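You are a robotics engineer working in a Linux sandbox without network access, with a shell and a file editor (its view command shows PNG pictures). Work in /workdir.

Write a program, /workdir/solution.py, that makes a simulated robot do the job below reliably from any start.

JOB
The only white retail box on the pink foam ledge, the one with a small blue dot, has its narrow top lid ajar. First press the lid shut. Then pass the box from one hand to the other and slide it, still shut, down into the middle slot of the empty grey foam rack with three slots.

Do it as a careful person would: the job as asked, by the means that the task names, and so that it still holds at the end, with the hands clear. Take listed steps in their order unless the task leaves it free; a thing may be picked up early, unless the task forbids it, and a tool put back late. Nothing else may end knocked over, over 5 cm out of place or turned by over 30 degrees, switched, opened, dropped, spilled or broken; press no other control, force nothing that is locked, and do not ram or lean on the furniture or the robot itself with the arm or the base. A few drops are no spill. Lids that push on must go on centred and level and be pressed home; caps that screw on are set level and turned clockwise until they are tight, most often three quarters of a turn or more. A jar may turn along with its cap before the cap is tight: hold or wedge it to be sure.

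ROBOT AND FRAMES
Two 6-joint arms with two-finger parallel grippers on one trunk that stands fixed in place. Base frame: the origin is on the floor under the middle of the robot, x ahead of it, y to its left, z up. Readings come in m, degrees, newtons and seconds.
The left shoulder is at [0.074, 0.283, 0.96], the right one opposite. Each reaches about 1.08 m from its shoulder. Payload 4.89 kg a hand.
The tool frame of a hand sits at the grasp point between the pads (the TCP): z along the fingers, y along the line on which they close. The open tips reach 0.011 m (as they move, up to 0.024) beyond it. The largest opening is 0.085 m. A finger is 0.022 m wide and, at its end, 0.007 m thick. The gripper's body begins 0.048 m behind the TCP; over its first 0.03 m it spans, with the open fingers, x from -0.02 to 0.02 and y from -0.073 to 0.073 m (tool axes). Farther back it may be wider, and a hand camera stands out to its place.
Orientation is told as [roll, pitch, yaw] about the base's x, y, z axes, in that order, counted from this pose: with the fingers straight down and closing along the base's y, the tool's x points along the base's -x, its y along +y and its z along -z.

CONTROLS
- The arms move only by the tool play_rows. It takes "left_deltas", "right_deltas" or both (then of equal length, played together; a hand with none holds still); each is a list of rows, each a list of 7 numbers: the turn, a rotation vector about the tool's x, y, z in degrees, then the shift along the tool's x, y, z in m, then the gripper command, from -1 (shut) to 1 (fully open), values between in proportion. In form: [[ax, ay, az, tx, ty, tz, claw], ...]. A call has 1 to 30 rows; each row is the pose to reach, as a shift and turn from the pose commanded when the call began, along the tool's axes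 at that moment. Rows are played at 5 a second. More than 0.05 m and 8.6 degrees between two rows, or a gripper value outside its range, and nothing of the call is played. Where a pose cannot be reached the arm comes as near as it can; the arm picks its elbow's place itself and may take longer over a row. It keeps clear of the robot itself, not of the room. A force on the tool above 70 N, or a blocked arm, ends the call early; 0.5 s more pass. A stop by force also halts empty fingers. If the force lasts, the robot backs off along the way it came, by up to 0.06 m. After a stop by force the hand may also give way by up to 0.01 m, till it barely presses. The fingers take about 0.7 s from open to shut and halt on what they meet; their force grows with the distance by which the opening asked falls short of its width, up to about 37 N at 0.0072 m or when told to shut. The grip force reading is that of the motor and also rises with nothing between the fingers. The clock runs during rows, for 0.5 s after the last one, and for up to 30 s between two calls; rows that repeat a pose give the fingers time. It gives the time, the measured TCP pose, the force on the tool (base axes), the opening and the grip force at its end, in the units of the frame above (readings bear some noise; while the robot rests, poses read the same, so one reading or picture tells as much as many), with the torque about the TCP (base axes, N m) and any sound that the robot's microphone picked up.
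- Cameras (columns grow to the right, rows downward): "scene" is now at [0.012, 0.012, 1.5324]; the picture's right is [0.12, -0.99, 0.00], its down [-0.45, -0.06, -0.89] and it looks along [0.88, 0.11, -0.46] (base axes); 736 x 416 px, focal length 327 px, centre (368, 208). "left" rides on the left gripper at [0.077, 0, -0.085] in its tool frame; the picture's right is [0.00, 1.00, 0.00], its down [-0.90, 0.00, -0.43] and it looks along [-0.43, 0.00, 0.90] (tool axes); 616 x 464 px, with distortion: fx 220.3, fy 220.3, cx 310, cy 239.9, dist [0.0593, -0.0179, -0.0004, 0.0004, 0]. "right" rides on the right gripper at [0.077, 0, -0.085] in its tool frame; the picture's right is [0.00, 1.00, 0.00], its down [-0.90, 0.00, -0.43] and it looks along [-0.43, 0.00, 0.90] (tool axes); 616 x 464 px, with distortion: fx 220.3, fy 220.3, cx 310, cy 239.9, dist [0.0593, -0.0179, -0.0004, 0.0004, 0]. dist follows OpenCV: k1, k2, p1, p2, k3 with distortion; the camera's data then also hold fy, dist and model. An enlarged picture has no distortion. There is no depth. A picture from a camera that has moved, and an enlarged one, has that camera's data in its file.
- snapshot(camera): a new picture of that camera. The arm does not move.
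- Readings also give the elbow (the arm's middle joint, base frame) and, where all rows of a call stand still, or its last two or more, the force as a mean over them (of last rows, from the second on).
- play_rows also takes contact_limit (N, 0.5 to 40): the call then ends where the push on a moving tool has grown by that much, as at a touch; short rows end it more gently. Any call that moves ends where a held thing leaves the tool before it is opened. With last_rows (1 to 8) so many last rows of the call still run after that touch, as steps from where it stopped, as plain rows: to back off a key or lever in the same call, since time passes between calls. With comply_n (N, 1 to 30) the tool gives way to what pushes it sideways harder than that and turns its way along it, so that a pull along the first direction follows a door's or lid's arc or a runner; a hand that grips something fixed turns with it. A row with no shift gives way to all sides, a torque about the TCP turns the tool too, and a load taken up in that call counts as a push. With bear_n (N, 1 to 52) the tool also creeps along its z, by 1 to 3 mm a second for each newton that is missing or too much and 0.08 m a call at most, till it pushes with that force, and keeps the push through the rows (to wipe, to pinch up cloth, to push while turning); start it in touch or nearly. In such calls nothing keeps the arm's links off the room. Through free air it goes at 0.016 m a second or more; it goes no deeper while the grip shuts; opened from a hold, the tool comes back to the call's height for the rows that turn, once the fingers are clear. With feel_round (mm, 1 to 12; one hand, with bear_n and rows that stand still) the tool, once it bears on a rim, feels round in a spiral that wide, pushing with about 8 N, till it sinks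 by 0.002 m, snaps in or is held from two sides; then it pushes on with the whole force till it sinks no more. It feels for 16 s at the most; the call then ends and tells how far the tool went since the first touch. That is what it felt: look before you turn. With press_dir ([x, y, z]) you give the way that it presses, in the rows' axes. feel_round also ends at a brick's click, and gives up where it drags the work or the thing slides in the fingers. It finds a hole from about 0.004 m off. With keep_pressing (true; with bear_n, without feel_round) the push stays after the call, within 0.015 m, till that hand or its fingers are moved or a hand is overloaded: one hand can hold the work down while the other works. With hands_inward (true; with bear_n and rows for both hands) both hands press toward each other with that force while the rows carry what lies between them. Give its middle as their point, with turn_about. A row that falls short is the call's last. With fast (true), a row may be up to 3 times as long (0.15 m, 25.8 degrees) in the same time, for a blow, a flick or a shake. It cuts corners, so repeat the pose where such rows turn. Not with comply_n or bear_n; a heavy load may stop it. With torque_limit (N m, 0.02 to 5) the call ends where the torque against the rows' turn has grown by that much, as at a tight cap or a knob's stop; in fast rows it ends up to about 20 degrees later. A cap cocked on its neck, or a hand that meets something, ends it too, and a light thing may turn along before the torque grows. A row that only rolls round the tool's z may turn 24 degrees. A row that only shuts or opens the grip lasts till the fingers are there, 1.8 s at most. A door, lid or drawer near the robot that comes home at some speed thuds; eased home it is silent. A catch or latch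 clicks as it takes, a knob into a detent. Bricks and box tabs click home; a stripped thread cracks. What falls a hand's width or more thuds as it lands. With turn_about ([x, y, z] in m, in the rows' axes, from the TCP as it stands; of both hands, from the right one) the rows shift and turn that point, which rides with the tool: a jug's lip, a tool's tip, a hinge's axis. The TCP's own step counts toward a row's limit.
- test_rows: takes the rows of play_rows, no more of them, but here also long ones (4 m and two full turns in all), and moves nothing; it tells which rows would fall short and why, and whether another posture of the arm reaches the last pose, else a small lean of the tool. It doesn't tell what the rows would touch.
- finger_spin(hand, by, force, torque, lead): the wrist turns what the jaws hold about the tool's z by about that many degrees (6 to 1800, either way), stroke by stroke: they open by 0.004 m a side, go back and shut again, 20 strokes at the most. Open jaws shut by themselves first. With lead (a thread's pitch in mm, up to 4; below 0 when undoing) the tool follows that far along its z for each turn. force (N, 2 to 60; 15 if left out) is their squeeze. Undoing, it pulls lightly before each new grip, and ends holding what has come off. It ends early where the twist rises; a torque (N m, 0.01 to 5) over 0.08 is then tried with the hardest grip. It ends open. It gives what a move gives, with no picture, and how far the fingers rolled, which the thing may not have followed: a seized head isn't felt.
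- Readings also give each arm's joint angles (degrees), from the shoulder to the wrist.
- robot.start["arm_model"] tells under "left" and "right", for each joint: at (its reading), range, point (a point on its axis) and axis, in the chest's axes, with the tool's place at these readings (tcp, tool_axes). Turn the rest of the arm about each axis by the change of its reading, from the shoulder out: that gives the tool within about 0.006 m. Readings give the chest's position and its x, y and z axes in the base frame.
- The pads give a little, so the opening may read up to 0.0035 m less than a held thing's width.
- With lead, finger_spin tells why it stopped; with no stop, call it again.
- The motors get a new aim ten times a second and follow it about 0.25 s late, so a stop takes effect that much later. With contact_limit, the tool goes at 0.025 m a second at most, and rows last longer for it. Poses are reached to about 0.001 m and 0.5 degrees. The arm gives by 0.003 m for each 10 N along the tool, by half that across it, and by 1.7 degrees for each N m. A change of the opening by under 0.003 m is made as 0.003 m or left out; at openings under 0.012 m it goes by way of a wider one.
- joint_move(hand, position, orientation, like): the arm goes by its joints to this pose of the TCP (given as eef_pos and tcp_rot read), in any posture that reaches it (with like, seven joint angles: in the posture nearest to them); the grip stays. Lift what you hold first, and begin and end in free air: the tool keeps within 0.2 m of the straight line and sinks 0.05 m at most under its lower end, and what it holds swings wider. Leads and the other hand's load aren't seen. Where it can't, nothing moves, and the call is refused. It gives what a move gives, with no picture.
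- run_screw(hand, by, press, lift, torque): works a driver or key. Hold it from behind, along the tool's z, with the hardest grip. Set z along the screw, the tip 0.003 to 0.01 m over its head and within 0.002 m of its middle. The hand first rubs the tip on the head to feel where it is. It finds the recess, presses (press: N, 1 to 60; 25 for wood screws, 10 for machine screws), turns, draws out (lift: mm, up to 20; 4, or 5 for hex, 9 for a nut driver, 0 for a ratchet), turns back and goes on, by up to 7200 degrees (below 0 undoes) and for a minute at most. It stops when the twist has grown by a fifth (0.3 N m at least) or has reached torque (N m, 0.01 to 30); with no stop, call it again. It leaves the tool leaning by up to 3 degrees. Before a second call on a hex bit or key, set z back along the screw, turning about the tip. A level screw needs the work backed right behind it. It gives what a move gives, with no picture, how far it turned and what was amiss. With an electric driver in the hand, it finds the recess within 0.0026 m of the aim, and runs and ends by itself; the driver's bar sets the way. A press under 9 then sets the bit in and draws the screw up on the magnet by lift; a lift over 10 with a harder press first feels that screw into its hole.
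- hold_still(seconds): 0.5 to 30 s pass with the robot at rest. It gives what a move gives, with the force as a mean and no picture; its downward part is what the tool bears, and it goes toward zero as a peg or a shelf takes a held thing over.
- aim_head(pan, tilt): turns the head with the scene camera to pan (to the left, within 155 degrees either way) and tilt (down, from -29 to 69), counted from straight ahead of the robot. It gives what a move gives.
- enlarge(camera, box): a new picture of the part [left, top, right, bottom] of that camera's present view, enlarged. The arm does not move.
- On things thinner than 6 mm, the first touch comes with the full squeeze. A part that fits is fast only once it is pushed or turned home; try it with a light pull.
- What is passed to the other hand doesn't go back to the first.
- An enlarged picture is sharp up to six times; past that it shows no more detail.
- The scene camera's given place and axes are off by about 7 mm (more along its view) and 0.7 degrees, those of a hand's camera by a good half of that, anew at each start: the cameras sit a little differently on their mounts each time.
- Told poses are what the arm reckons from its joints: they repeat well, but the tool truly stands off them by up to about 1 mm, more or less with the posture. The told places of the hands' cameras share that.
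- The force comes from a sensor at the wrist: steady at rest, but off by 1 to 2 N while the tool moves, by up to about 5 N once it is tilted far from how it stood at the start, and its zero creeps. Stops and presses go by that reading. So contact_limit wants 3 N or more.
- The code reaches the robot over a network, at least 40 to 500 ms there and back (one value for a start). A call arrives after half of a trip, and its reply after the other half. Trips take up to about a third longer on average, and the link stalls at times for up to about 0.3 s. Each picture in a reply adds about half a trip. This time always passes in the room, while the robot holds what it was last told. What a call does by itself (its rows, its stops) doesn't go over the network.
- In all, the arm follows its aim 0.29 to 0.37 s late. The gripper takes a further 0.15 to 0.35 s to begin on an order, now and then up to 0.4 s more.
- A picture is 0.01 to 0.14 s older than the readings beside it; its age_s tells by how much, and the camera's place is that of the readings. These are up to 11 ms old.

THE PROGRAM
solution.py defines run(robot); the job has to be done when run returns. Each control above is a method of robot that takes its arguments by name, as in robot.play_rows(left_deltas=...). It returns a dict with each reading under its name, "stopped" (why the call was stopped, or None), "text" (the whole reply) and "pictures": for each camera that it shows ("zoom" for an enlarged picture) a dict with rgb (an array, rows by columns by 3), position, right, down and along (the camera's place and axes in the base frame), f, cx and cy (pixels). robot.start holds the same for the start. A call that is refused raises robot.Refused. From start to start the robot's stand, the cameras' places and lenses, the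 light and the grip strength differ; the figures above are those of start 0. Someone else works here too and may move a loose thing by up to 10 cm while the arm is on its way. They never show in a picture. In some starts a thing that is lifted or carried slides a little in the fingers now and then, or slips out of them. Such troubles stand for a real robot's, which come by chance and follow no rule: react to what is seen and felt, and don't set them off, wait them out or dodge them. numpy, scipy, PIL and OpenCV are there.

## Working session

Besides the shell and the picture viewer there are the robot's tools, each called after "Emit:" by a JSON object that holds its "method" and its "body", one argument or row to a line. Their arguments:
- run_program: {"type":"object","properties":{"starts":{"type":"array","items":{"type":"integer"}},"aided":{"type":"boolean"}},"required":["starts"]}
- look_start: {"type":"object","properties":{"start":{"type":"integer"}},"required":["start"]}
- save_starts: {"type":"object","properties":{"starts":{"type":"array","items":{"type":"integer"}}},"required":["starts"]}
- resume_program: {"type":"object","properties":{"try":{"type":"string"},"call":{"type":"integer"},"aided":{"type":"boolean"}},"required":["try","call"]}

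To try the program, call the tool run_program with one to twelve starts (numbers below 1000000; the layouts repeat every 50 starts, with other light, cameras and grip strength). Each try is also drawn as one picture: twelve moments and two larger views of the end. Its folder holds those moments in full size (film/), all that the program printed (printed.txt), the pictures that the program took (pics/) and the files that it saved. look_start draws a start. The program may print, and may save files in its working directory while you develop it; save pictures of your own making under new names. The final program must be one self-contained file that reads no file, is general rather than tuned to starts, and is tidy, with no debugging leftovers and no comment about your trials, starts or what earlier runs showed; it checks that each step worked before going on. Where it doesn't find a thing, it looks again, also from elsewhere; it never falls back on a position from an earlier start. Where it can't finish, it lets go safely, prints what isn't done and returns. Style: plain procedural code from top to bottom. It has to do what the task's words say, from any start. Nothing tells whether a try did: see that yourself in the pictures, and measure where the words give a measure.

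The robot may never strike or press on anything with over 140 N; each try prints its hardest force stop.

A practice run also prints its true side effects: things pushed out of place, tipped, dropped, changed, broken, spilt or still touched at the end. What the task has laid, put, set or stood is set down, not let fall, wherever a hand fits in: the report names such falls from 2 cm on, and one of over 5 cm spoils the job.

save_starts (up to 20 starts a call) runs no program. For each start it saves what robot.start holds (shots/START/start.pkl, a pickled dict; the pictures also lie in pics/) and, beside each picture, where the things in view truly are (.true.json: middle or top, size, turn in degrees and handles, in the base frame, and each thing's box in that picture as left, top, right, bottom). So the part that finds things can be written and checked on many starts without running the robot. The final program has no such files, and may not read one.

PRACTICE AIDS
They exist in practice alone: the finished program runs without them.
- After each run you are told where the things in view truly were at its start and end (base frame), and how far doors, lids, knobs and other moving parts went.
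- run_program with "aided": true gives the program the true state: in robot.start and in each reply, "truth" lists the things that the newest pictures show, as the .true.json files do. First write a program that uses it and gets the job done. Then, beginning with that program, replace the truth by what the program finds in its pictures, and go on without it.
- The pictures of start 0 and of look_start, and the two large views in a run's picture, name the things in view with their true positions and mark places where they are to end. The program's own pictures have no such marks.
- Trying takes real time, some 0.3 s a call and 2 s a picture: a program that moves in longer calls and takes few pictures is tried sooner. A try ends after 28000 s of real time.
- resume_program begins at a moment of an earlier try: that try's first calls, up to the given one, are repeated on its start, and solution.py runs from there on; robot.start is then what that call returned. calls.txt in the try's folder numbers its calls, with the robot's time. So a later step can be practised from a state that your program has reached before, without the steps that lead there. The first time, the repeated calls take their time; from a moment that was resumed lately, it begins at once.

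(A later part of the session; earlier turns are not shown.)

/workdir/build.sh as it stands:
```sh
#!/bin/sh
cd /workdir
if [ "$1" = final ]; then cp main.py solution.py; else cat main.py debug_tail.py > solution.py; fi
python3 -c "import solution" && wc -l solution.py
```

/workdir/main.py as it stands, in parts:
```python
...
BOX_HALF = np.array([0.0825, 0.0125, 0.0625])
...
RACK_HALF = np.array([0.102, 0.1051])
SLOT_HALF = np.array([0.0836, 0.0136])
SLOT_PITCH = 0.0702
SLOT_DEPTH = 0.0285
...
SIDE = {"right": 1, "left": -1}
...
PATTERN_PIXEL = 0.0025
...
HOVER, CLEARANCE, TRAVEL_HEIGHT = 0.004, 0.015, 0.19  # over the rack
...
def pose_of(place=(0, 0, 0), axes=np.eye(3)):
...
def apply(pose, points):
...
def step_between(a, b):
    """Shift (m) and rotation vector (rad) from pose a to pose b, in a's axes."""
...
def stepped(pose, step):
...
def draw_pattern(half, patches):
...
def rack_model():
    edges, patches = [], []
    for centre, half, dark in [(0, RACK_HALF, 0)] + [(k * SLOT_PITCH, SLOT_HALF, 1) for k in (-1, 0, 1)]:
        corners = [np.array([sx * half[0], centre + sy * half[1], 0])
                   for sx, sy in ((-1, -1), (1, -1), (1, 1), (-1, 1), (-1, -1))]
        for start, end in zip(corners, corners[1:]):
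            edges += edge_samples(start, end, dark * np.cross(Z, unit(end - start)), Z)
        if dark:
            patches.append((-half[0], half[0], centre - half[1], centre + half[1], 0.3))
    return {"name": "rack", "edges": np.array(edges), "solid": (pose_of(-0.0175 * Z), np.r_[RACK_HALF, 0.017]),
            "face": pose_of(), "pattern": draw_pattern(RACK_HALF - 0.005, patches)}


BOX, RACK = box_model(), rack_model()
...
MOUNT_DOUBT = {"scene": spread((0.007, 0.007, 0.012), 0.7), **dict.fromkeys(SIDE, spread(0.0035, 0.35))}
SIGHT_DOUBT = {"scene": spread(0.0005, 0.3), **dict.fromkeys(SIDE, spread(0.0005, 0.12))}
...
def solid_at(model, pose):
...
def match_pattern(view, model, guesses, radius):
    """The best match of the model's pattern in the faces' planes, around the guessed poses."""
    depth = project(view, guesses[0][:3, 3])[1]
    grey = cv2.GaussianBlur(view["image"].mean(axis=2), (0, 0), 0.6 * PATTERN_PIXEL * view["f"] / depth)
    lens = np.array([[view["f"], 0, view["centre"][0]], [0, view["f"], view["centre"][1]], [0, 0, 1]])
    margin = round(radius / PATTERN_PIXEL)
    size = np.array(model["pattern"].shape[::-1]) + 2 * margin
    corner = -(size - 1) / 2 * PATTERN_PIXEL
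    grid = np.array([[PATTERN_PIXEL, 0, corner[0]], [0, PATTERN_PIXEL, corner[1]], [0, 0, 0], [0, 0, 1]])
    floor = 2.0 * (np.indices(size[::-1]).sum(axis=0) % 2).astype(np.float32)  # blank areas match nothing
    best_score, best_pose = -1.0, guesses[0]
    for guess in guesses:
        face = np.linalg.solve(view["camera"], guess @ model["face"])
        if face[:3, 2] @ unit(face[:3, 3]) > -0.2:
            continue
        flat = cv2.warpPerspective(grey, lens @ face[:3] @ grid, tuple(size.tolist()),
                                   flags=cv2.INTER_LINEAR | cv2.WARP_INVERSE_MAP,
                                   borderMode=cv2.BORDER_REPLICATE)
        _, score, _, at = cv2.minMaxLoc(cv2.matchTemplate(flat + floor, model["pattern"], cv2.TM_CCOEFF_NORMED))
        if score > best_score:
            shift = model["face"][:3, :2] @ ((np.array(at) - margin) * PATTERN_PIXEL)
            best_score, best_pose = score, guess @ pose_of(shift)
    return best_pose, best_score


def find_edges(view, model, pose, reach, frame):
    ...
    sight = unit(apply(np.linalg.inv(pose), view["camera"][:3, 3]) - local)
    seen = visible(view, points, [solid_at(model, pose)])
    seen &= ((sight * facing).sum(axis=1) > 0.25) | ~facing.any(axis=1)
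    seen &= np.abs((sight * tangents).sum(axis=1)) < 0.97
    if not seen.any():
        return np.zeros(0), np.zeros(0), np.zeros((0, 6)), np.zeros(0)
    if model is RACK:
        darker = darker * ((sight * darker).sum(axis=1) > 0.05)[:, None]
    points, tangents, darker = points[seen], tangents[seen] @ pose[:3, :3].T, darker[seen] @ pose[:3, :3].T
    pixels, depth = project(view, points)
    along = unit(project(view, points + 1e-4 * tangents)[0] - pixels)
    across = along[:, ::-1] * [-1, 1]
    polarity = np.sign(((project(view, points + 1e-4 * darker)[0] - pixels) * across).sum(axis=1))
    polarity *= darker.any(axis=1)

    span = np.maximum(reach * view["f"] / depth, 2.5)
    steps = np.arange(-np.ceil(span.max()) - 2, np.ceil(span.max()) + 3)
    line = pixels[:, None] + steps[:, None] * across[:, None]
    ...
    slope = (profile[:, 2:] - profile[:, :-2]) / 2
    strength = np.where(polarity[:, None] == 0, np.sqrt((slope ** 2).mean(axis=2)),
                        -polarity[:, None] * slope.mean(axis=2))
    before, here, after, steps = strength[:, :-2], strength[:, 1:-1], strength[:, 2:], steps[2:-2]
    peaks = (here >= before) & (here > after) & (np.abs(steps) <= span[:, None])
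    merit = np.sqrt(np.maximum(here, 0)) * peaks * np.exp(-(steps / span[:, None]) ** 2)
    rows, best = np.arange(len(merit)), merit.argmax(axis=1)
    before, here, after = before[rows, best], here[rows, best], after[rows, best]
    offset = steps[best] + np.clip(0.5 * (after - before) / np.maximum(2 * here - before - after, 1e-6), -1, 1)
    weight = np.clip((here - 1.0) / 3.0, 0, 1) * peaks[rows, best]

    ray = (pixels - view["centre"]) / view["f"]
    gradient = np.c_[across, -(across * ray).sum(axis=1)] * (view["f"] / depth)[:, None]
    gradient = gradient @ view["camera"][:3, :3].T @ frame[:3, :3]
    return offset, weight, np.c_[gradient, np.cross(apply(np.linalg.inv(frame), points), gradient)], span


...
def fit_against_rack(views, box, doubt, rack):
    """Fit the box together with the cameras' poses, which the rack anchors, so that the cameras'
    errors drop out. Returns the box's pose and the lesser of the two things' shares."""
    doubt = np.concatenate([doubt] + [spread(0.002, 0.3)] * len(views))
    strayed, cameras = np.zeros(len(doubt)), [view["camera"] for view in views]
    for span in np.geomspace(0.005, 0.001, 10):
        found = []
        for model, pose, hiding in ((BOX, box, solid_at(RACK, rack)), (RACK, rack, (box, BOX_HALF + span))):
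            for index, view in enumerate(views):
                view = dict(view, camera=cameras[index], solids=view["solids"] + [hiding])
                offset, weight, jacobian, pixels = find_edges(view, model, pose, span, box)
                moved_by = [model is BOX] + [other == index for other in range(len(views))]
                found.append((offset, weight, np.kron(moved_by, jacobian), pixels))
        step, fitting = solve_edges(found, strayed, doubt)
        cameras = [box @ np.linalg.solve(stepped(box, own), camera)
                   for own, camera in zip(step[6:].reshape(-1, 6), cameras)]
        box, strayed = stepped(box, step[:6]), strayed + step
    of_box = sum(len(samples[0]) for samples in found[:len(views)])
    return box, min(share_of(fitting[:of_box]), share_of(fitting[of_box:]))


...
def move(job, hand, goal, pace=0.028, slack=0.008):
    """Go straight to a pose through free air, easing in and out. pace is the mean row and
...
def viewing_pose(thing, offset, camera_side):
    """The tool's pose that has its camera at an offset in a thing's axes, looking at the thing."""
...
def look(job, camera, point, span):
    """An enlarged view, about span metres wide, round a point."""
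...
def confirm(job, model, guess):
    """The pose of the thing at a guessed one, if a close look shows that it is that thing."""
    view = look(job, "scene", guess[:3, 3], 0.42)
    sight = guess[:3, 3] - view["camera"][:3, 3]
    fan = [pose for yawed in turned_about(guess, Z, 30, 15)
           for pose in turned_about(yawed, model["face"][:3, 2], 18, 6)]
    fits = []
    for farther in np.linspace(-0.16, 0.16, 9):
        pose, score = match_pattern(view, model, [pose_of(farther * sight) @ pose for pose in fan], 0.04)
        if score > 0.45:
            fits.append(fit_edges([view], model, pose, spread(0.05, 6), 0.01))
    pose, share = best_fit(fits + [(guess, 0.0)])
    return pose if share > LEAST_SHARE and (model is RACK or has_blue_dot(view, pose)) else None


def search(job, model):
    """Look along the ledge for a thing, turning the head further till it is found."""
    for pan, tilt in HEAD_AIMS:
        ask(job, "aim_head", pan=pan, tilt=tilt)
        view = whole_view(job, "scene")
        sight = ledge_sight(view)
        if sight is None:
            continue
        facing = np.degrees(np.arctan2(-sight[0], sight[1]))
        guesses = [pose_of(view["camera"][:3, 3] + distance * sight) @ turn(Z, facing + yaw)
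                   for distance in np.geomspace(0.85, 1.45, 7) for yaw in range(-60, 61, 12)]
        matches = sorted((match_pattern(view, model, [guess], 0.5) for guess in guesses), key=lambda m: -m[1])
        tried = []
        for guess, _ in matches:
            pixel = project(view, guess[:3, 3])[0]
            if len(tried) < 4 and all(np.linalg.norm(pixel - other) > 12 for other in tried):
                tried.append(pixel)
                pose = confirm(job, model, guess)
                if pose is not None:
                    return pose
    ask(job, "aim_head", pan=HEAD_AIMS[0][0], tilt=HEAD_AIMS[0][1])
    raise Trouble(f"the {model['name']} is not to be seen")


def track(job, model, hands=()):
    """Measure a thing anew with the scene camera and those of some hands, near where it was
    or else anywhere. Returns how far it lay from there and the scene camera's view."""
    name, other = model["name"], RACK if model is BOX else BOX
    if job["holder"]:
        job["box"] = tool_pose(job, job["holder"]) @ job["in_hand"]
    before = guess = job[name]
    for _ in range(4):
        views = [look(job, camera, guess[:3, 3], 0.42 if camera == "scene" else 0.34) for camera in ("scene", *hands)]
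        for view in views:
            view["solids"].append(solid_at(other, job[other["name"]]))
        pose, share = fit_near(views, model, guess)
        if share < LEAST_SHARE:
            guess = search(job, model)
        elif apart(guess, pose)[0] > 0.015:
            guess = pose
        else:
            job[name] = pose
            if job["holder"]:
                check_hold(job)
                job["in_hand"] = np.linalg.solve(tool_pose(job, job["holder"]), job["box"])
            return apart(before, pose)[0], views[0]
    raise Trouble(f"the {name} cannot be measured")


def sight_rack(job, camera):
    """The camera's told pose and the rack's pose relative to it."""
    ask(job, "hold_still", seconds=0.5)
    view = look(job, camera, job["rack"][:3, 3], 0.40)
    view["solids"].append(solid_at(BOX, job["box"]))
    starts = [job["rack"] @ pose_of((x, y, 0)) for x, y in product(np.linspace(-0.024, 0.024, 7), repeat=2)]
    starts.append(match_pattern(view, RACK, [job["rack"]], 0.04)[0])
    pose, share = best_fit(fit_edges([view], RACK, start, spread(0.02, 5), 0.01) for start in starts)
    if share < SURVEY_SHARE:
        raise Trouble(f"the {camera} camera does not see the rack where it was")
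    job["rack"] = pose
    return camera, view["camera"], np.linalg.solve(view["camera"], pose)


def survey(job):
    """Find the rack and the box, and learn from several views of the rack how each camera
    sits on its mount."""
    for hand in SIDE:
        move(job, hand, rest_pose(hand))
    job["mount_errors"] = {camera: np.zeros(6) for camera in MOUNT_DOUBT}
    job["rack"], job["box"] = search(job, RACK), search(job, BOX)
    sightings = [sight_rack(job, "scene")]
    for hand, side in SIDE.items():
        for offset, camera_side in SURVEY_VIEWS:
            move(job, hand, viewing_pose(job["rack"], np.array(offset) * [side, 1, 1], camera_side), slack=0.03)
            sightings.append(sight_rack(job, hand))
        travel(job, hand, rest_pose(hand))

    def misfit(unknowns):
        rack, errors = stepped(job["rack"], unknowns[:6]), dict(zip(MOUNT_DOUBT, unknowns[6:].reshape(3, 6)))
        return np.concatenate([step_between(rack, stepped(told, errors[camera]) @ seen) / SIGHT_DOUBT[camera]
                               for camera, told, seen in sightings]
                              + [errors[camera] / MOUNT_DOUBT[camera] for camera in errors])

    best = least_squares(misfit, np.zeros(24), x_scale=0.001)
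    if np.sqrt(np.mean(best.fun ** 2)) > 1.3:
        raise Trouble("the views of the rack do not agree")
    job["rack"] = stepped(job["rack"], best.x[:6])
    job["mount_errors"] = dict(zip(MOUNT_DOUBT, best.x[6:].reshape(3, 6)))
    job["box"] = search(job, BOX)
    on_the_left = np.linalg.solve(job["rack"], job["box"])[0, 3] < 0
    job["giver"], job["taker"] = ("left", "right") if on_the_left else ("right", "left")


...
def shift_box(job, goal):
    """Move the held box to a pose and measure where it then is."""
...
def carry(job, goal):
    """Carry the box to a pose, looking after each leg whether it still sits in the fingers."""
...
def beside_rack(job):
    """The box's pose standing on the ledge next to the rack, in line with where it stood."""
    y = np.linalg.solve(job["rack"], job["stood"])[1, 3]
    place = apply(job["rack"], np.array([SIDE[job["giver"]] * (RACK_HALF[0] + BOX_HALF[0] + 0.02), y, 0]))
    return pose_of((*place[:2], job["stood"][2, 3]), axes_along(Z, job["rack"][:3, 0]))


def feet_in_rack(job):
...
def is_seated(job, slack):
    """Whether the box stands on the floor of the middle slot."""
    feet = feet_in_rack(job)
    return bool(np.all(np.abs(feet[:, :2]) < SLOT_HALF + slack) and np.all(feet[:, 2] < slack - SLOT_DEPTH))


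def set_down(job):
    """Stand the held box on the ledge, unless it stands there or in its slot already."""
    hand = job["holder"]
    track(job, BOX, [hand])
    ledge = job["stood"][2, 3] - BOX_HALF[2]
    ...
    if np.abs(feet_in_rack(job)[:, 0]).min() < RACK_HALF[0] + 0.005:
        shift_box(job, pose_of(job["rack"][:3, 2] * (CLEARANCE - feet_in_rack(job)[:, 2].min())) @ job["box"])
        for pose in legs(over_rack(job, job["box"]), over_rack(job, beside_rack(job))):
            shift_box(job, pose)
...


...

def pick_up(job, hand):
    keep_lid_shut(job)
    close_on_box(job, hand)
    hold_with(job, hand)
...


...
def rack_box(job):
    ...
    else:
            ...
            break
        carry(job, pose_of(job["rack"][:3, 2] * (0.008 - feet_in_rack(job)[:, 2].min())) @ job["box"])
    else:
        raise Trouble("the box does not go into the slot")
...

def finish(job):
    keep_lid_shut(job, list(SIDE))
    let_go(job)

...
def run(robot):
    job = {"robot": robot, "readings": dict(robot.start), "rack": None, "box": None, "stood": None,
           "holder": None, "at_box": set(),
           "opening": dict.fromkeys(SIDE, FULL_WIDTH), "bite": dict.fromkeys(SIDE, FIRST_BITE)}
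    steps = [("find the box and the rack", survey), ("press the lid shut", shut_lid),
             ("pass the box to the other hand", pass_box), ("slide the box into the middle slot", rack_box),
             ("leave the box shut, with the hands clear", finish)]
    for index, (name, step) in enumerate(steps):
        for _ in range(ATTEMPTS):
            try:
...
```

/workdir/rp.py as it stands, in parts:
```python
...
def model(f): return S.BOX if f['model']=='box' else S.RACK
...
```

```bash
cd /workdir && python3 - <<'E'
s=open('main.py').read()
def r(a,b):
    global s
    assert s.count(a)==1,a
    s=s.replace(a,b)
r('''    for centre, half, dark in [(0, RACK_HALF, 0)] + [(k * SLOT_PITCH, SLOT_HALF, 1) for k in (-1, 0, 1)]:
''','''    slots = [(k * SLOT_PITCH, SLOT_HALF, 1) for k in (-1, 0, 1)]
    for centre, half, dark in [(0, RACK_HALF, 0)] + slots:
''')
r('''    return {"name": "rack", "edges": np.array(edges), "solid": (pose_of(-0.0175 * Z), np.r_[RACK_HALF, 0.017]),
            "face": pose_of(), "pattern": draw_pattern(RACK_HALF - 0.005, patches)}''','''    return {"name": "rack", "edges": np.array(edges),
            "solid": (pose_of(-0.0175 * Z), np.r_[RACK_HALF, 0.017]),
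            "face": pose_of(), "pattern": draw_pattern(RACK_HALF - 0.005, patches)}''')
r('''    grid = np.array([[PATTERN_PIXEL, 0, corner[0]], [0, PATTERN_PIXEL, corner[1]], [0, 0, 0], [0, 0, 1]])
    floor = 2.0 * (np.indices(size[::-1]).sum(axis=0) % 2).astype(np.float32)  # blank areas match nothing
''','''    grid = np.array([[PATTERN_PIXEL, 0, corner[0]], [0, PATTERN_PIXEL, corner[1]],
                     [0, 0, 0], [0, 0, 1]])
    # A faint checker is laid over the picture, so that blank areas match nothing.
    checker = 2.0 * (np.indices(size[::-1]).sum(axis=0) % 2).astype(np.float32)
''')
r('''        _, score, _, at = cv2.minMaxLoc(cv2.matchTemplate(flat + floor, model["pattern"], cv2.TM_CCOEFF_NORMED))
''','''        scores = cv2.matchTemplate(flat + checker, model["pattern"], cv2.TM_CCOEFF_NORMED)
        _, score, _, at = cv2.minMaxLoc(scores)
''')
r('''    points, tangents, darker = points[seen], tangents[seen] @ pose[:3, :3].T, darker[seen] @ pose[:3, :3].T
''','''    points = points[seen]
    tangents, darker = tangents[seen] @ pose[:3, :3].T, darker[seen] @ pose[:3, :3].T
''')
r('''    offset = steps[best] + np.clip(0.5 * (after - before) / np.maximum(2 * here - before - after, 1e-6), -1, 1)
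''','''    sharpness = np.maximum(2 * here - before - after, 1e-6)
    offset = steps[best] + np.clip(0.5 * (after - before) / sharpness, -1, 1)
''')
r('''    return offset, weight, np.c_[gradient, np.cross(apply(np.linalg.inv(frame), points), gradient)], span
''','''    levers = apply(np.linalg.inv(frame), points)
    return offset, weight, np.c_[gradient, np.cross(levers, gradient)], span
''')
r('''        for model, pose, hiding in ((BOX, box, solid_at(RACK, rack)), (RACK, rack, (box, BOX_HALF + span))):
''','''        for model, pose, hiding in ((BOX, box, solid_at(RACK, rack)),
                                    (RACK, rack, (box, BOX_HALF + span))):
''')
r('''        pose, score = match_pattern(view, model, [pose_of(farther * sight) @ pose for pose in fan], 0.04)
''','''        guesses = [pose_of(farther * sight) @ pose for pose in fan]
        pose, score = match_pattern(view, model, guesses, 0.04)
''')
r('''        matches = sorted((match_pattern(view, model, [guess], 0.5) for guess in guesses), key=lambda m: -m[1])
        tried = []
        for guess, _ in matches:
''','''        matches = [match_pattern(view, model, [guess], 0.5) for guess in guesses]
        tried = []
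        for guess, _ in sorted(matches, key=lambda match: -match[1]):
''')
r('''        views = [look(job, camera, guess[:3, 3], 0.42 if camera == "scene" else 0.34) for camera in ("scene", *hands)]
''','''        views = [look(job, "scene", guess[:3, 3], 0.42)]
        views += [look(job, hand, guess[:3, 3], 0.34) for hand in hands]
''')
r('''    starts = [job["rack"] @ pose_of((x, y, 0)) for x, y in product(np.linspace(-0.024, 0.024, 7), repeat=2)]
''','''    shifts = np.linspace(-0.024, 0.024, 7)
    starts = [job["rack"] @ pose_of((x, y, 0)) for x in shifts for y in shifts]
''')
r('''            move(job, hand, viewing_pose(job["rack"], np.array(offset) * [side, 1, 1], camera_side), slack=0.03)
''','''            pose = viewing_pose(job["rack"], np.array(offset) * [side, 1, 1], camera_side)
            move(job, hand, pose, slack=0.03)
''')
r('''        rack, errors = stepped(job["rack"], unknowns[:6]), dict(zip(MOUNT_DOUBT, unknowns[6:].reshape(3, 6)))
        return np.concatenate([step_between(rack, stepped(told, errors[camera]) @ seen) / SIGHT_DOUBT[camera]
                               for camera, told, seen in sightings]
                              + [errors[camera] / MOUNT_DOUBT[camera] for camera in errors])
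''','''        rack = stepped(job["rack"], unknowns[:6])
        errors = dict(zip(MOUNT_DOUBT, unknowns[6:].reshape(3, 6)))
        of_views = [step_between(rack, stepped(told, errors[camera]) @ seen) / SIGHT_DOUBT[camera]
                    for camera, told, seen in sightings]
        return np.concatenate(of_views + [errors[camera] / MOUNT_DOUBT[camera] for camera in errors])
''')
r('''    y = np.linalg.solve(job["rack"], job["stood"])[1, 3]
    place = apply(job["rack"], np.array([SIDE[job["giver"]] * (RACK_HALF[0] + BOX_HALF[0] + 0.02), y, 0]))
''','''    x = SIDE[job["giver"]] * (RACK_HALF[0] + BOX_HALF[0] + 0.02)
    y = np.linalg.solve(job["rack"], job["stood"])[1, 3]
    place = apply(job["rack"], np.array([x, y, 0]))
''')
r('''    return bool(np.all(np.abs(feet[:, :2]) < SLOT_HALF + slack) and np.all(feet[:, 2] < slack - SLOT_DEPTH))
''','''    return np.all(np.abs(feet[:, :2]) < SLOT_HALF + slack) and np.all(feet[:, 2] < slack - SLOT_DEPTH)


def clear_of_rack(job, height):
    """The box's pose when it's drawn straight up till its lowest foot is so high over the rack."""
    return pose_of(job["rack"][:3, 2] * (height - feet_in_rack(job)[:, 2].min())) @ job["box"]
''')
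r('''        shift_box(job, pose_of(job["rack"][:3, 2] * (CLEARANCE - feet_in_rack(job)[:, 2].min())) @ job["box"])
''','''        shift_box(job, clear_of_rack(job, CLEARANCE))
''')
r('''        carry(job, pose_of(job["rack"][:3, 2] * (0.008 - feet_in_rack(job)[:, 2].min())) @ job["box"])
''','''        carry(job, clear_of_rack(job, 2 * HOVER))
''')
r('''    steps = [("find the box and the rack", survey), ("press the lid shut", shut_lid),
             ("pass the box to the other hand", pass_box), ("slide the box into the middle slot", rack_box),
''','''    steps = [("find the box and the rack", survey),
             ("press the lid shut", shut_lid),
             ("pass the box to the other hand", pass_box),
             ("slide the box into the middle slot", rack_box),
''')
r('''def finish(job):
''','''def finish(job):
    """See that the lid is still shut, and clear the hands."""
''')
r('''def pick_up(job, hand):
''','''def pick_up(job, hand):
    """Take the resting box with one hand and lift it a little."""
''')
r('''           "holder": None, "at_box": set(),
''','''           "holder": None, "in_hand": None, "at_box": set(),
''')
open('main.py','w').write(s)
E
awk 'length>104{print NR": "length}' main.py; ./build.sh final; sed -n '/^# -* robot/,/^# -* handling/p' main.py | sed -n '1,400p' | grep -n "#" | head; sed -n '/^# -* the job/,$p' main.py | tail -75
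```

```text
1006 solution.py
1:# ---------------------------------------------------------------- robot
115:# ---------------------------------------------------------------- finding things
259:# ---------------------------------------------------------------- handling the box
    giver = job["giver"]
    view = track(job, BOX, [job["holder"]])[1]
    check_slide(job)
    if lid_angle(view, job["box"]) >= LID_SHUT:
        raise Trouble("the lid has come open")
    track(job, RACK)
    carry(job, over_rack(job, job["box"]))
    carry(job, over_rack(job, job["rack"]))
    offset = np.array(WATCHING_VIEW) * [SIDE[giver], 1, 1]
    travel(job, giver, viewing_pose(job["rack"] @ pose_of(0.03 * Z), offset, -SIDE[giver] * X), 0.03)


def rack_box(job):
    """Leave the box to the second hand, slide it into the middle slot, let go and see that it
    sits there."""
    if job["holder"]:
        withdraw(job, job["giver"])
    else:
        track(job, RACK)
        track(job, BOX)
        if is_seated(job, 0.004):
            return
        pick_up(job, job["taker"])
    bring_over_slot(job)
    for _ in range(ATTEMPTS):
        track(job, BOX, list(SIDE))
        track(job, RACK, list(SIDE))
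        line_up(job)
        if slide_in(job):
            break
        carry(job, clear_of_rack(job, 2 * HOVER))
    else:
        raise Trouble("the box does not go into the slot")
    withdraw(job, job["taker"])
    track(job, BOX, list(SIDE))
    if not is_seated(job, 0.004):
        raise Trouble("the box does not sit in the slot")


def finish(job):
    """See that the lid is still shut, and clear the hands."""
    keep_lid_shut(job, list(SIDE))
    let_go(job)


def let_go_safely(job):
    """Let go even if the box slips or an arm is stopped on the way."""
    for _ in range(3):
        try:
            return let_go(job)
        except (Trouble, job["robot"].Refused) as trouble:
            print(f"While letting go: {trouble}")


def run(robot):
    job = {"robot": robot, "readings": dict(robot.start), "rack": None, "box": None, "stood": None,
           "holder": None, "in_hand": None, "at_box": set(),
           "opening": dict.fromkeys(SIDE, FULL_WIDTH), "bite": dict.fromkeys(SIDE, FIRST_BITE)}
    steps = [("find the box and the rack", survey),
             ("press the lid shut", shut_lid),
             ("pass the box to the other hand", pass_box),
             ("slide the box into the middle slot", rack_box),
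             ("leave the box shut, with the hands clear", finish)]
    for index, (name, step) in enumerate(steps):
        for _ in range(ATTEMPTS):
            try:
                step(job)
                break
            except (Trouble, robot.Refused) as trouble:
                print(f"Trying to {name}: {trouble}")
                let_go_safely(job)
        else:
            print("Not done: " + "; ".join(name for name, _ in steps[index:]))
            return
    print("Done: the box was shut and passed on, and sits in the middle slot.")
```

```bash
cd /workdir && ./build.sh final && cmp main.py solution.py && python -c "import ast;ast.parse(open('solution.py').read())" && wc -l solution.py && sed -n 1,330p solution.py
```

```text
1006 solution.py
1006 solution.py
"""Shut the lid of the blue-dot box, pass the box from one hand to the other
and slide it into the middle slot of the foam rack.

Poses are 4 x 4 matrices in the base frame. The box and the rack have x along
their length (to the right), y away from the robot and z up; the box has its
origin at its middle, the rack at the mouth of its middle slot. Both are found
by matching their pattern in a picture and measured by fitting their edges.
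"""
from itertools import product

import cv2
import numpy as np
from scipy.optimize import least_squares
from scipy.spatial.transform import Rotation

X, Y, Z = np.eye(3)

# Shapes of the things, in m. Patches are (left, right, bottom, top, grey).
BOX_HALF = np.array([0.0825, 0.0125, 0.0625])
BOX_FEET = BOX_HALF * np.array([(x, y, -1) for x in (-1, 1) for y in (-1, 1)])
LID_CARD, LID_WIDTH = 0.001, 0.024
DOT_CENTRE, DOT_RADIUS = np.array([0.0677, -0.0125, 0.0496]), 0.0059
BOX_PRINT = [(-0.033, 0.004, 0.006, 0.026, 0.7), (-0.025, 0.008, -0.025, -0.010, 0.65),
             (-0.017, 0.047, -0.016, 0.015, 0.3), (-0.041, -0.025, -0.015, 0.004, 0.2),
             (-0.025, -0.017, -0.007, 0.001, 0.2), (0.062, 0.073, 0.044, 0.055, 0.45),
             (-0.073, -0.035, 0.047, 0.053, 0.7), (0.032, 0.058, 0.047, 0.053, 0.8),
             (-0.073, 0.013, -0.045, -0.039, 0.8), (0.044, 0.072, -0.049, -0.043, 0.7)]
PRINT_EDGES = [((-0.012, 0.0154), (0.042, 0.0154)), ((0.0465, 0.011), (0.0465, -0.011)),
               ((0.042, -0.0156), (0.010, -0.0156)), ((-0.038, 0.0042), (-0.028, 0.0042)),
               ((-0.028, -0.0146), (-0.038, -0.0146)), ((-0.041, -0.011), (-0.041, 0.001)),
               ((-0.031, 0.0258), (0.001, 0.0258)), ((-0.0331, 0.009), (-0.0331, 0.024)),
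               ((0.006, -0.025), (-0.023, -0.025))]
RACK_HALF = np.array([0.102, 0.1051])
SLOT_HALF = np.array([0.0836, 0.0136])
SLOT_PITCH = 0.0702
SLOT_DEPTH = 0.0285

# The gripper, in the tool frame.
SIDE = {"right": 1, "left": -1}
FINGERS_DOWN = np.diag([-1.0, 1.0, -1.0])
FULL_WIDTH, OPEN_WIDTH = 0.085, 0.065
FINGERTIP = (0.007, 0.024)  # y and z of the outer edge of a shut finger's tip
CAMERA_PLACE = np.array([0.077, 0.0, -0.085])
CAMERA_AIM = np.array([-0.232, 0.0, 0.973])  # a line of sight that clears the fingers
SHIFT_GRID, TURN_GRID = 0.001, np.radians(0.5)  # the arms' finest steps, along the base's axes

# Looking. Views are the camera's offset from the rack, as for the right hand.
PATTERN_PIXEL = 0.0025
EDGE_STEP = 0.003
LEAST_SHARE, SURVEY_SHARE = 0.68, 0.86  # of a model's edges that has to be found
HEAD_AIMS = [(0, 36), (22, 36), (-22, 36), (0, 22), (0, 50), (45, 36), (-45, 36)]
SURVEY_VIEWS = [((0.05, -0.19, 0.22), -X), ((0.05, -0.19, 0.22), -Y), ((0.2, -0.07, 0.25), X)]
WATCHING_VIEW = (0.23, -0.12, 0.17)

# Handling. Grips are place, lean and camera side on the box, as for the right hand.
GIVING_GRIP = ((0.060, 0, 0.025), 60, Z)
TAKING_GRIP = ((0.0595, 0, 0.0395), 45, X)
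GRIP_FORCE, GRIP_SLACK = 7.5, 2.0
TOUCH_WIDTH = 0.0232  # the force grows with the bite below this opening
FIRST_BITE, DEEPEST_BITE = 0.0009, 0.005
PRESS_FORCES = (8, 12, 18, 25)
LID_SHUT = 4.0  # degrees
APPROACH, LIFT, LEG = 0.07, 0.035, 0.06
HOVER, CLEARANCE, TRAVEL_HEIGHT = 0.004, 0.015, 0.19  # over the rack
CAREFUL_PACE = 0.01
ATTEMPTS = 5


class Trouble(Exception):
    """A step could not be finished."""


# ---------------------------------------------------------------- geometry

def unit(v):
    return v / np.linalg.norm(v, axis=-1, keepdims=True)


def pose_of(place=(0, 0, 0), axes=np.eye(3)):
    pose = np.eye(4)
    pose[:3, :3], pose[:3, 3] = axes, place
    return pose


def turn(axis, degrees):
    return pose_of(axes=Rotation.from_rotvec(np.radians(degrees) * axis).as_matrix())


def turned_about(pose, axis, most, step):
    """A fan of poses round a given one, turned by up to so many degrees about one of its axes."""
    return [pose @ turn(axis, degrees) for degrees in range(-most, most + 1, step)]


def axes_along(z, x):
    """Axes with the given z and with x as near to the given one as it can be."""
    y = unit(np.cross(z, x))
    return np.column_stack([np.cross(y, unit(z)), y, unit(z)])


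def apply(pose, points):
    return points @ pose[:3, :3].T + pose[:3, 3]


def step_between(a, b):
    """Shift (m) and rotation vector (rad) from pose a to pose b, in a's axes."""
    change = np.linalg.solve(a, b)
    return np.r_[change[:3, 3], Rotation.from_matrix(change[:3, :3]).as_rotvec()]


def stepped(pose, step):
    return pose @ pose_of(step[:3], Rotation.from_rotvec(step[3:]).as_matrix())


def apart(a, b):
    """Distance (m) and angle (degrees) between two poses."""
    step = step_between(a, b)
    return np.linalg.norm(step[:3]), np.degrees(np.linalg.norm(step[3:]))


def spread(metres, degrees):
    """Six standard deviations of a pose, from one or three of each kind."""
    return np.r_[np.ones(3) * metres, np.ones(3) * np.radians(degrees)]


# ---------------------------------------------------------------- models

def edge_samples(start, end, darker=(0, 0, 0), facing=(0, 0, 0)):
    """Rows of point, tangent, darker side (zero: either) and the face that the edge lies on.
    The darker side of a slot's rim holds only from where the wall under it is seen."""
    start, end = np.array(start, float), np.array(end, float)
    count = max(1, round(np.linalg.norm(end - start) / EDGE_STEP))
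    points = start + np.outer((np.arange(count) + 0.5) / count, end - start)
    return [np.array([point, unit(end - start), darker, facing]) for point in points]


def draw_pattern(half, patches):
    x, y = np.meshgrid(*[np.arange(-round(h / PATTERN_PIXEL), round(h / PATTERN_PIXEL) + 1)
                         * PATTERN_PIXEL for h in half])
    pattern = np.ones(x.shape, np.float32)
    for left, right, bottom, top, grey in patches:
        cover = np.clip(np.minimum(x - left, right - x) / PATTERN_PIXEL + 0.5, 0, 1)
        cover *= np.clip(np.minimum(y - bottom, top - y) / PATTERN_PIXEL + 0.5, 0, 1)
        pattern += cover * (grey - pattern)
    return cv2.GaussianBlur(pattern, (0, 0), 0.8)


def box_model():
    edges = []
    for axis in range(3):
        for signs in product((-1, 1), repeat=2):
            start = np.insert(signs, axis, -1) * BOX_HALF
            end = np.insert(signs, axis, 1) * BOX_HALF
            start[2] += LID_CARD * (start[2] > 0)
            end[2] += LID_CARD * (end[2] > 0)
            edges += edge_samples(start, end)
    for (x0, z0), (x1, z1) in PRINT_EDGES:
        start, end = np.array([x0, -BOX_HALF[1], z0]), np.array([x1, -BOX_HALF[1], z1])
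        edges += edge_samples(start, end, np.cross(Y, unit(end - start)), -Y)
    for angle in np.radians(np.arange(0, 360, 20)):
        outward = np.cos(angle) * X + np.sin(angle) * Z
        edges.append(np.array([DOT_CENTRE + DOT_RADIUS * outward, np.cross(Y, outward), -outward, -Y]))
    return {"name": "box", "edges": np.array(edges), "solid": (pose_of(), BOX_HALF - 0.0003),
            "face": pose_of(-BOX_HALF[1] * Y) @ turn(X, 90),
            "pattern": draw_pattern(BOX_HALF[::2] - 0.005, BOX_PRINT)}


def rack_model():
    edges, patches = [], []
    slots = [(k * SLOT_PITCH, SLOT_HALF, 1) for k in (-1, 0, 1)]
    for centre, half, dark in [(0, RACK_HALF, 0)] + slots:
        corners = [np.array([sx * half[0], centre + sy * half[1], 0])
                   for sx, sy in ((-1, -1), (1, -1), (1, 1), (-1, 1), (-1, -1))]
        for start, end in zip(corners, corners[1:]):
            edges += edge_samples(start, end, dark * np.cross(Z, unit(end - start)), Z)
        if dark:
            patches.append((-half[0], half[0], centre - half[1], centre + half[1], 0.3))
    return {"name": "rack", "edges": np.array(edges),
            "solid": (pose_of(-0.0175 * Z), np.r_[RACK_HALF, 0.017]),
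            "face": pose_of(), "pattern": draw_pattern(RACK_HALF - 0.005, patches)}


BOX, RACK = box_model(), rack_model()

# How far a camera may sit from its told pose, and how well one view measures the rack.
MOUNT_DOUBT = {"scene": spread((0.007, 0.007, 0.012), 0.7), **dict.fromkeys(SIDE, spread(0.0035, 0.35))}
SIGHT_DOUBT = {"scene": spread(0.0005, 0.3), **dict.fromkeys(SIDE, spread(0.0005, 0.12))}
# A held box can slide and turn only in the plane of the pads.
BETWEEN_PADS = spread((0.004, 0.0001, 0.004), (0.03, 2, 0.03))


def solid_at(model, pose):
    return pose @ model["solid"][0], model["solid"][1]


# ---------------------------------------------------------------- vision

def view_of(picture, mount_error, solids):
    """A picture made ready for measuring, with the solids that may hide things in it."""
    axes = np.column_stack([picture["right"], picture["down"], picture["along"]])
    camera = pose_of(picture["position"], Rotation.from_matrix(axes).as_matrix())
    return {"image": cv2.GaussianBlur(picture["rgb"].astype(np.float32), (0, 0), 0.9),
            "camera": stepped(camera, mount_error), "f": picture["f"],
            "centre": np.array([picture["cx"], picture["cy"]]) - 0.5, "solids": list(solids)}


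def project(view, points):
    local = apply(np.linalg.inv(view["camera"]), points)
    depth = np.maximum(local[..., 2], 1e-4)
    return view["f"] * local[..., :2] / depth[..., None] + view["centre"], depth


def colours_at(view, pixels):
    return cv2.remap(view["image"], pixels.astype(np.float32), None, cv2.INTER_LINEAR,
                     borderMode=cv2.BORDER_REPLICATE)


def visible(view, points, solids=()):
    """Which points lie in the picture and behind none of the solids."""
    pixels, depth = project(view, points)
    size = np.array(view["image"].shape[1::-1])
    seen = (depth > 0.02) & np.all((pixels > 5) & (pixels < size - 6), axis=1)
    for pose, half in view["solids"] + list(solids):
        inverse = np.linalg.inv(pose)
        eye = apply(inverse, view["camera"][:3, 3])
        rays = apply(inverse, points) - eye + 1e-12
        bounds = np.sort([(-half - eye) / rays, (half - eye) / rays], axis=0)
        enter, leave = bounds[0].max(axis=1), bounds[1].min(axis=1)
        seen &= ~((enter < leave) & (enter < 1) & (leave > 0))
    return seen


def match_pattern(view, model, guesses, radius):
    """The best match of the model's pattern in the faces' planes, around the guessed poses."""
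    depth = project(view, guesses[0][:3, 3])[1]
    grey = cv2.GaussianBlur(view["image"].mean(axis=2), (0, 0), 0.6 * PATTERN_PIXEL * view["f"] / depth)
    lens = np.array([[view["f"], 0, view["centre"][0]], [0, view["f"], view["centre"][1]], [0, 0, 1]])
    margin = round(radius / PATTERN_PIXEL)
    size = np.array(model["pattern"].shape[::-1]) + 2 * margin
    corner = -(size - 1) / 2 * PATTERN_PIXEL
    grid = np.array([[PATTERN_PIXEL, 0, corner[0]], [0, PATTERN_PIXEL, corner[1]],
                     [0, 0, 0], [0, 0, 1]])
    # A faint checker is laid over the picture, so that blank areas match nothing.
    checker = 2.0 * (np.indices(size[::-1]).sum(axis=0) % 2).astype(np.float32)
    best_score, best_pose = -1.0, guesses[0]
    for guess in guesses:
        face = np.linalg.solve(view["camera"], guess @ model["face"])
        if face[:3, 2] @ unit(face[:3, 3]) > -0.2:
            continue
        flat = cv2.warpPerspective(grey, lens @ face[:3] @ grid, tuple(size.tolist()),
                                   flags=cv2.INTER_LINEAR | cv2.WARP_INVERSE_MAP,
                                   borderMode=cv2.BORDER_REPLICATE)
        scores = cv2.matchTemplate(flat + checker, model["pattern"], cv2.TM_CCOEFF_NORMED)
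        _, score, _, at = cv2.minMaxLoc(scores)
        if score > best_score:
            shift = model["face"][:3, :2] @ ((np.array(at) - margin) * PATTERN_PIXEL)
            best_score, best_pose = score, guess @ pose_of(shift)
    return best_pose, best_score


def find_edges(view, model, pose, reach, frame):
    """For each visible edge sample: how far off (px) the picture's edge lies, its weight,
    how a step in a frame's axes moves it, and the pixels that the reach spans."""
    local, tangents, darker, facing = model["edges"].transpose(1, 0, 2)
    points = apply(pose, local)
    sight = unit(apply(np.linalg.inv(pose), view["camera"][:3, 3]) - local)
    seen = visible(view, points, [solid_at(model, pose)])
    seen &= ((sight * facing).sum(axis=1) > 0.25) | ~facing.any(axis=1)
    seen &= np.abs((sight * tangents).sum(axis=1)) < 0.97
    if not seen.any():
        return np.zeros(0), np.zeros(0), np.zeros((0, 6)), np.zeros(0)
    if model is RACK:
        darker = darker * ((sight * darker).sum(axis=1) > 0.05)[:, None]
    points = points[seen]
    tangents, darker = tangents[seen] @ pose[:3, :3].T, darker[seen] @ pose[:3, :3].T
    pixels, depth = project(view, points)
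    along = unit(project(view, points + 1e-4 * tangents)[0] - pixels)
    across = along[:, ::-1] * [-1, 1]
    polarity = np.sign(((project(view, points + 1e-4 * darker)[0] - pixels) * across).sum(axis=1))
    polarity *= darker.any(axis=1)

    span = np.maximum(reach * view["f"] / depth, 2.5)
    steps = np.arange(-np.ceil(span.max()) - 2, np.ceil(span.max()) + 3)
    line = pixels[:, None] + steps[:, None] * across[:, None]
    profile = np.mean([colours_at(view, line + k * along[:, None]) for k in (-2, -1, 0, 1, 2)], axis=0)
    slope = (profile[:, 2:] - profile[:, :-2]) / 2
    strength = np.where(polarity[:, None] == 0, np.sqrt((slope ** 2).mean(axis=2)),
                        -polarity[:, None] * slope.mean(axis=2))
    before, here, after, steps = strength[:, :-2], strength[:, 1:-1], strength[:, 2:], steps[2:-2]
    peaks = (here >= before) & (here > after) & (np.abs(steps) <= span[:, None])
    merit = np.sqrt(np.maximum(here, 0)) * peaks * np.exp(-(steps / span[:, None]) ** 2)
    rows, best = np.arange(len(merit)), merit.argmax(axis=1)
    before, here, after = before[rows, best], here[rows, best], after[rows, best]
    sharpness = np.maximum(2 * here - before - after, 1e-6)
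    offset = steps[best] + np.clip(0.5 * (after - before) / sharpness, -1, 1)
    weight = np.clip((here - 1.0) / 3.0, 0, 1) * peaks[rows, best]

    ray = (pixels - view["centre"]) / view["f"]
    gradient = np.c_[across, -(across * ray).sum(axis=1)] * (view["f"] / depth)[:, None]
    gradient = gradient @ view["camera"][:3, :3].T @ frame[:3, :3]
    levers = apply(np.linalg.inv(frame), points)
    return offset, weight, np.c_[gradient, np.cross(levers, gradient)], span


def solve_edges(found, strayed, doubt):
    """The step that best lays the found edge samples on the pictures' edges, and which of them
    then fit. strayed and doubt hold it near the first guess."""
    offset, weight, jacobian, span = map(np.concatenate, zip(*found))
    step = np.zeros(len(doubt))
    for _ in range(5):
        trust = weight / (1 + ((offset - jacobian @ step) / (0.3 * span)) ** 2) ** 2 / (0.5 * span) ** 2
        step = np.linalg.solve(jacobian.T * trust @ jacobian + np.diag(doubt ** -2.0),
                               jacobian.T * trust @ offset - strayed / doubt ** 2)
    return step, (np.abs(offset - jacobian @ step) < 0.6 * span) & (weight > 0.2)


def share_of(fitting):
    return fitting.sum() / max(len(fitting), 60)


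def fit_edges(views, model, guess, doubt, reach=0.008):
    """The pose that lays the model's edges on those in the views, and the share that fits.
    doubt is the spread of the guess."""
    pose = guess
    for span in np.geomspace(reach, 0.001, 8):
        found = [find_edges(view, model, pose, span, pose) for view in views]
        step, fitting = solve_edges(found, step_between(guess, pose), doubt)
        pose = stepped(pose, step)
    return pose, share_of(fitting)
```

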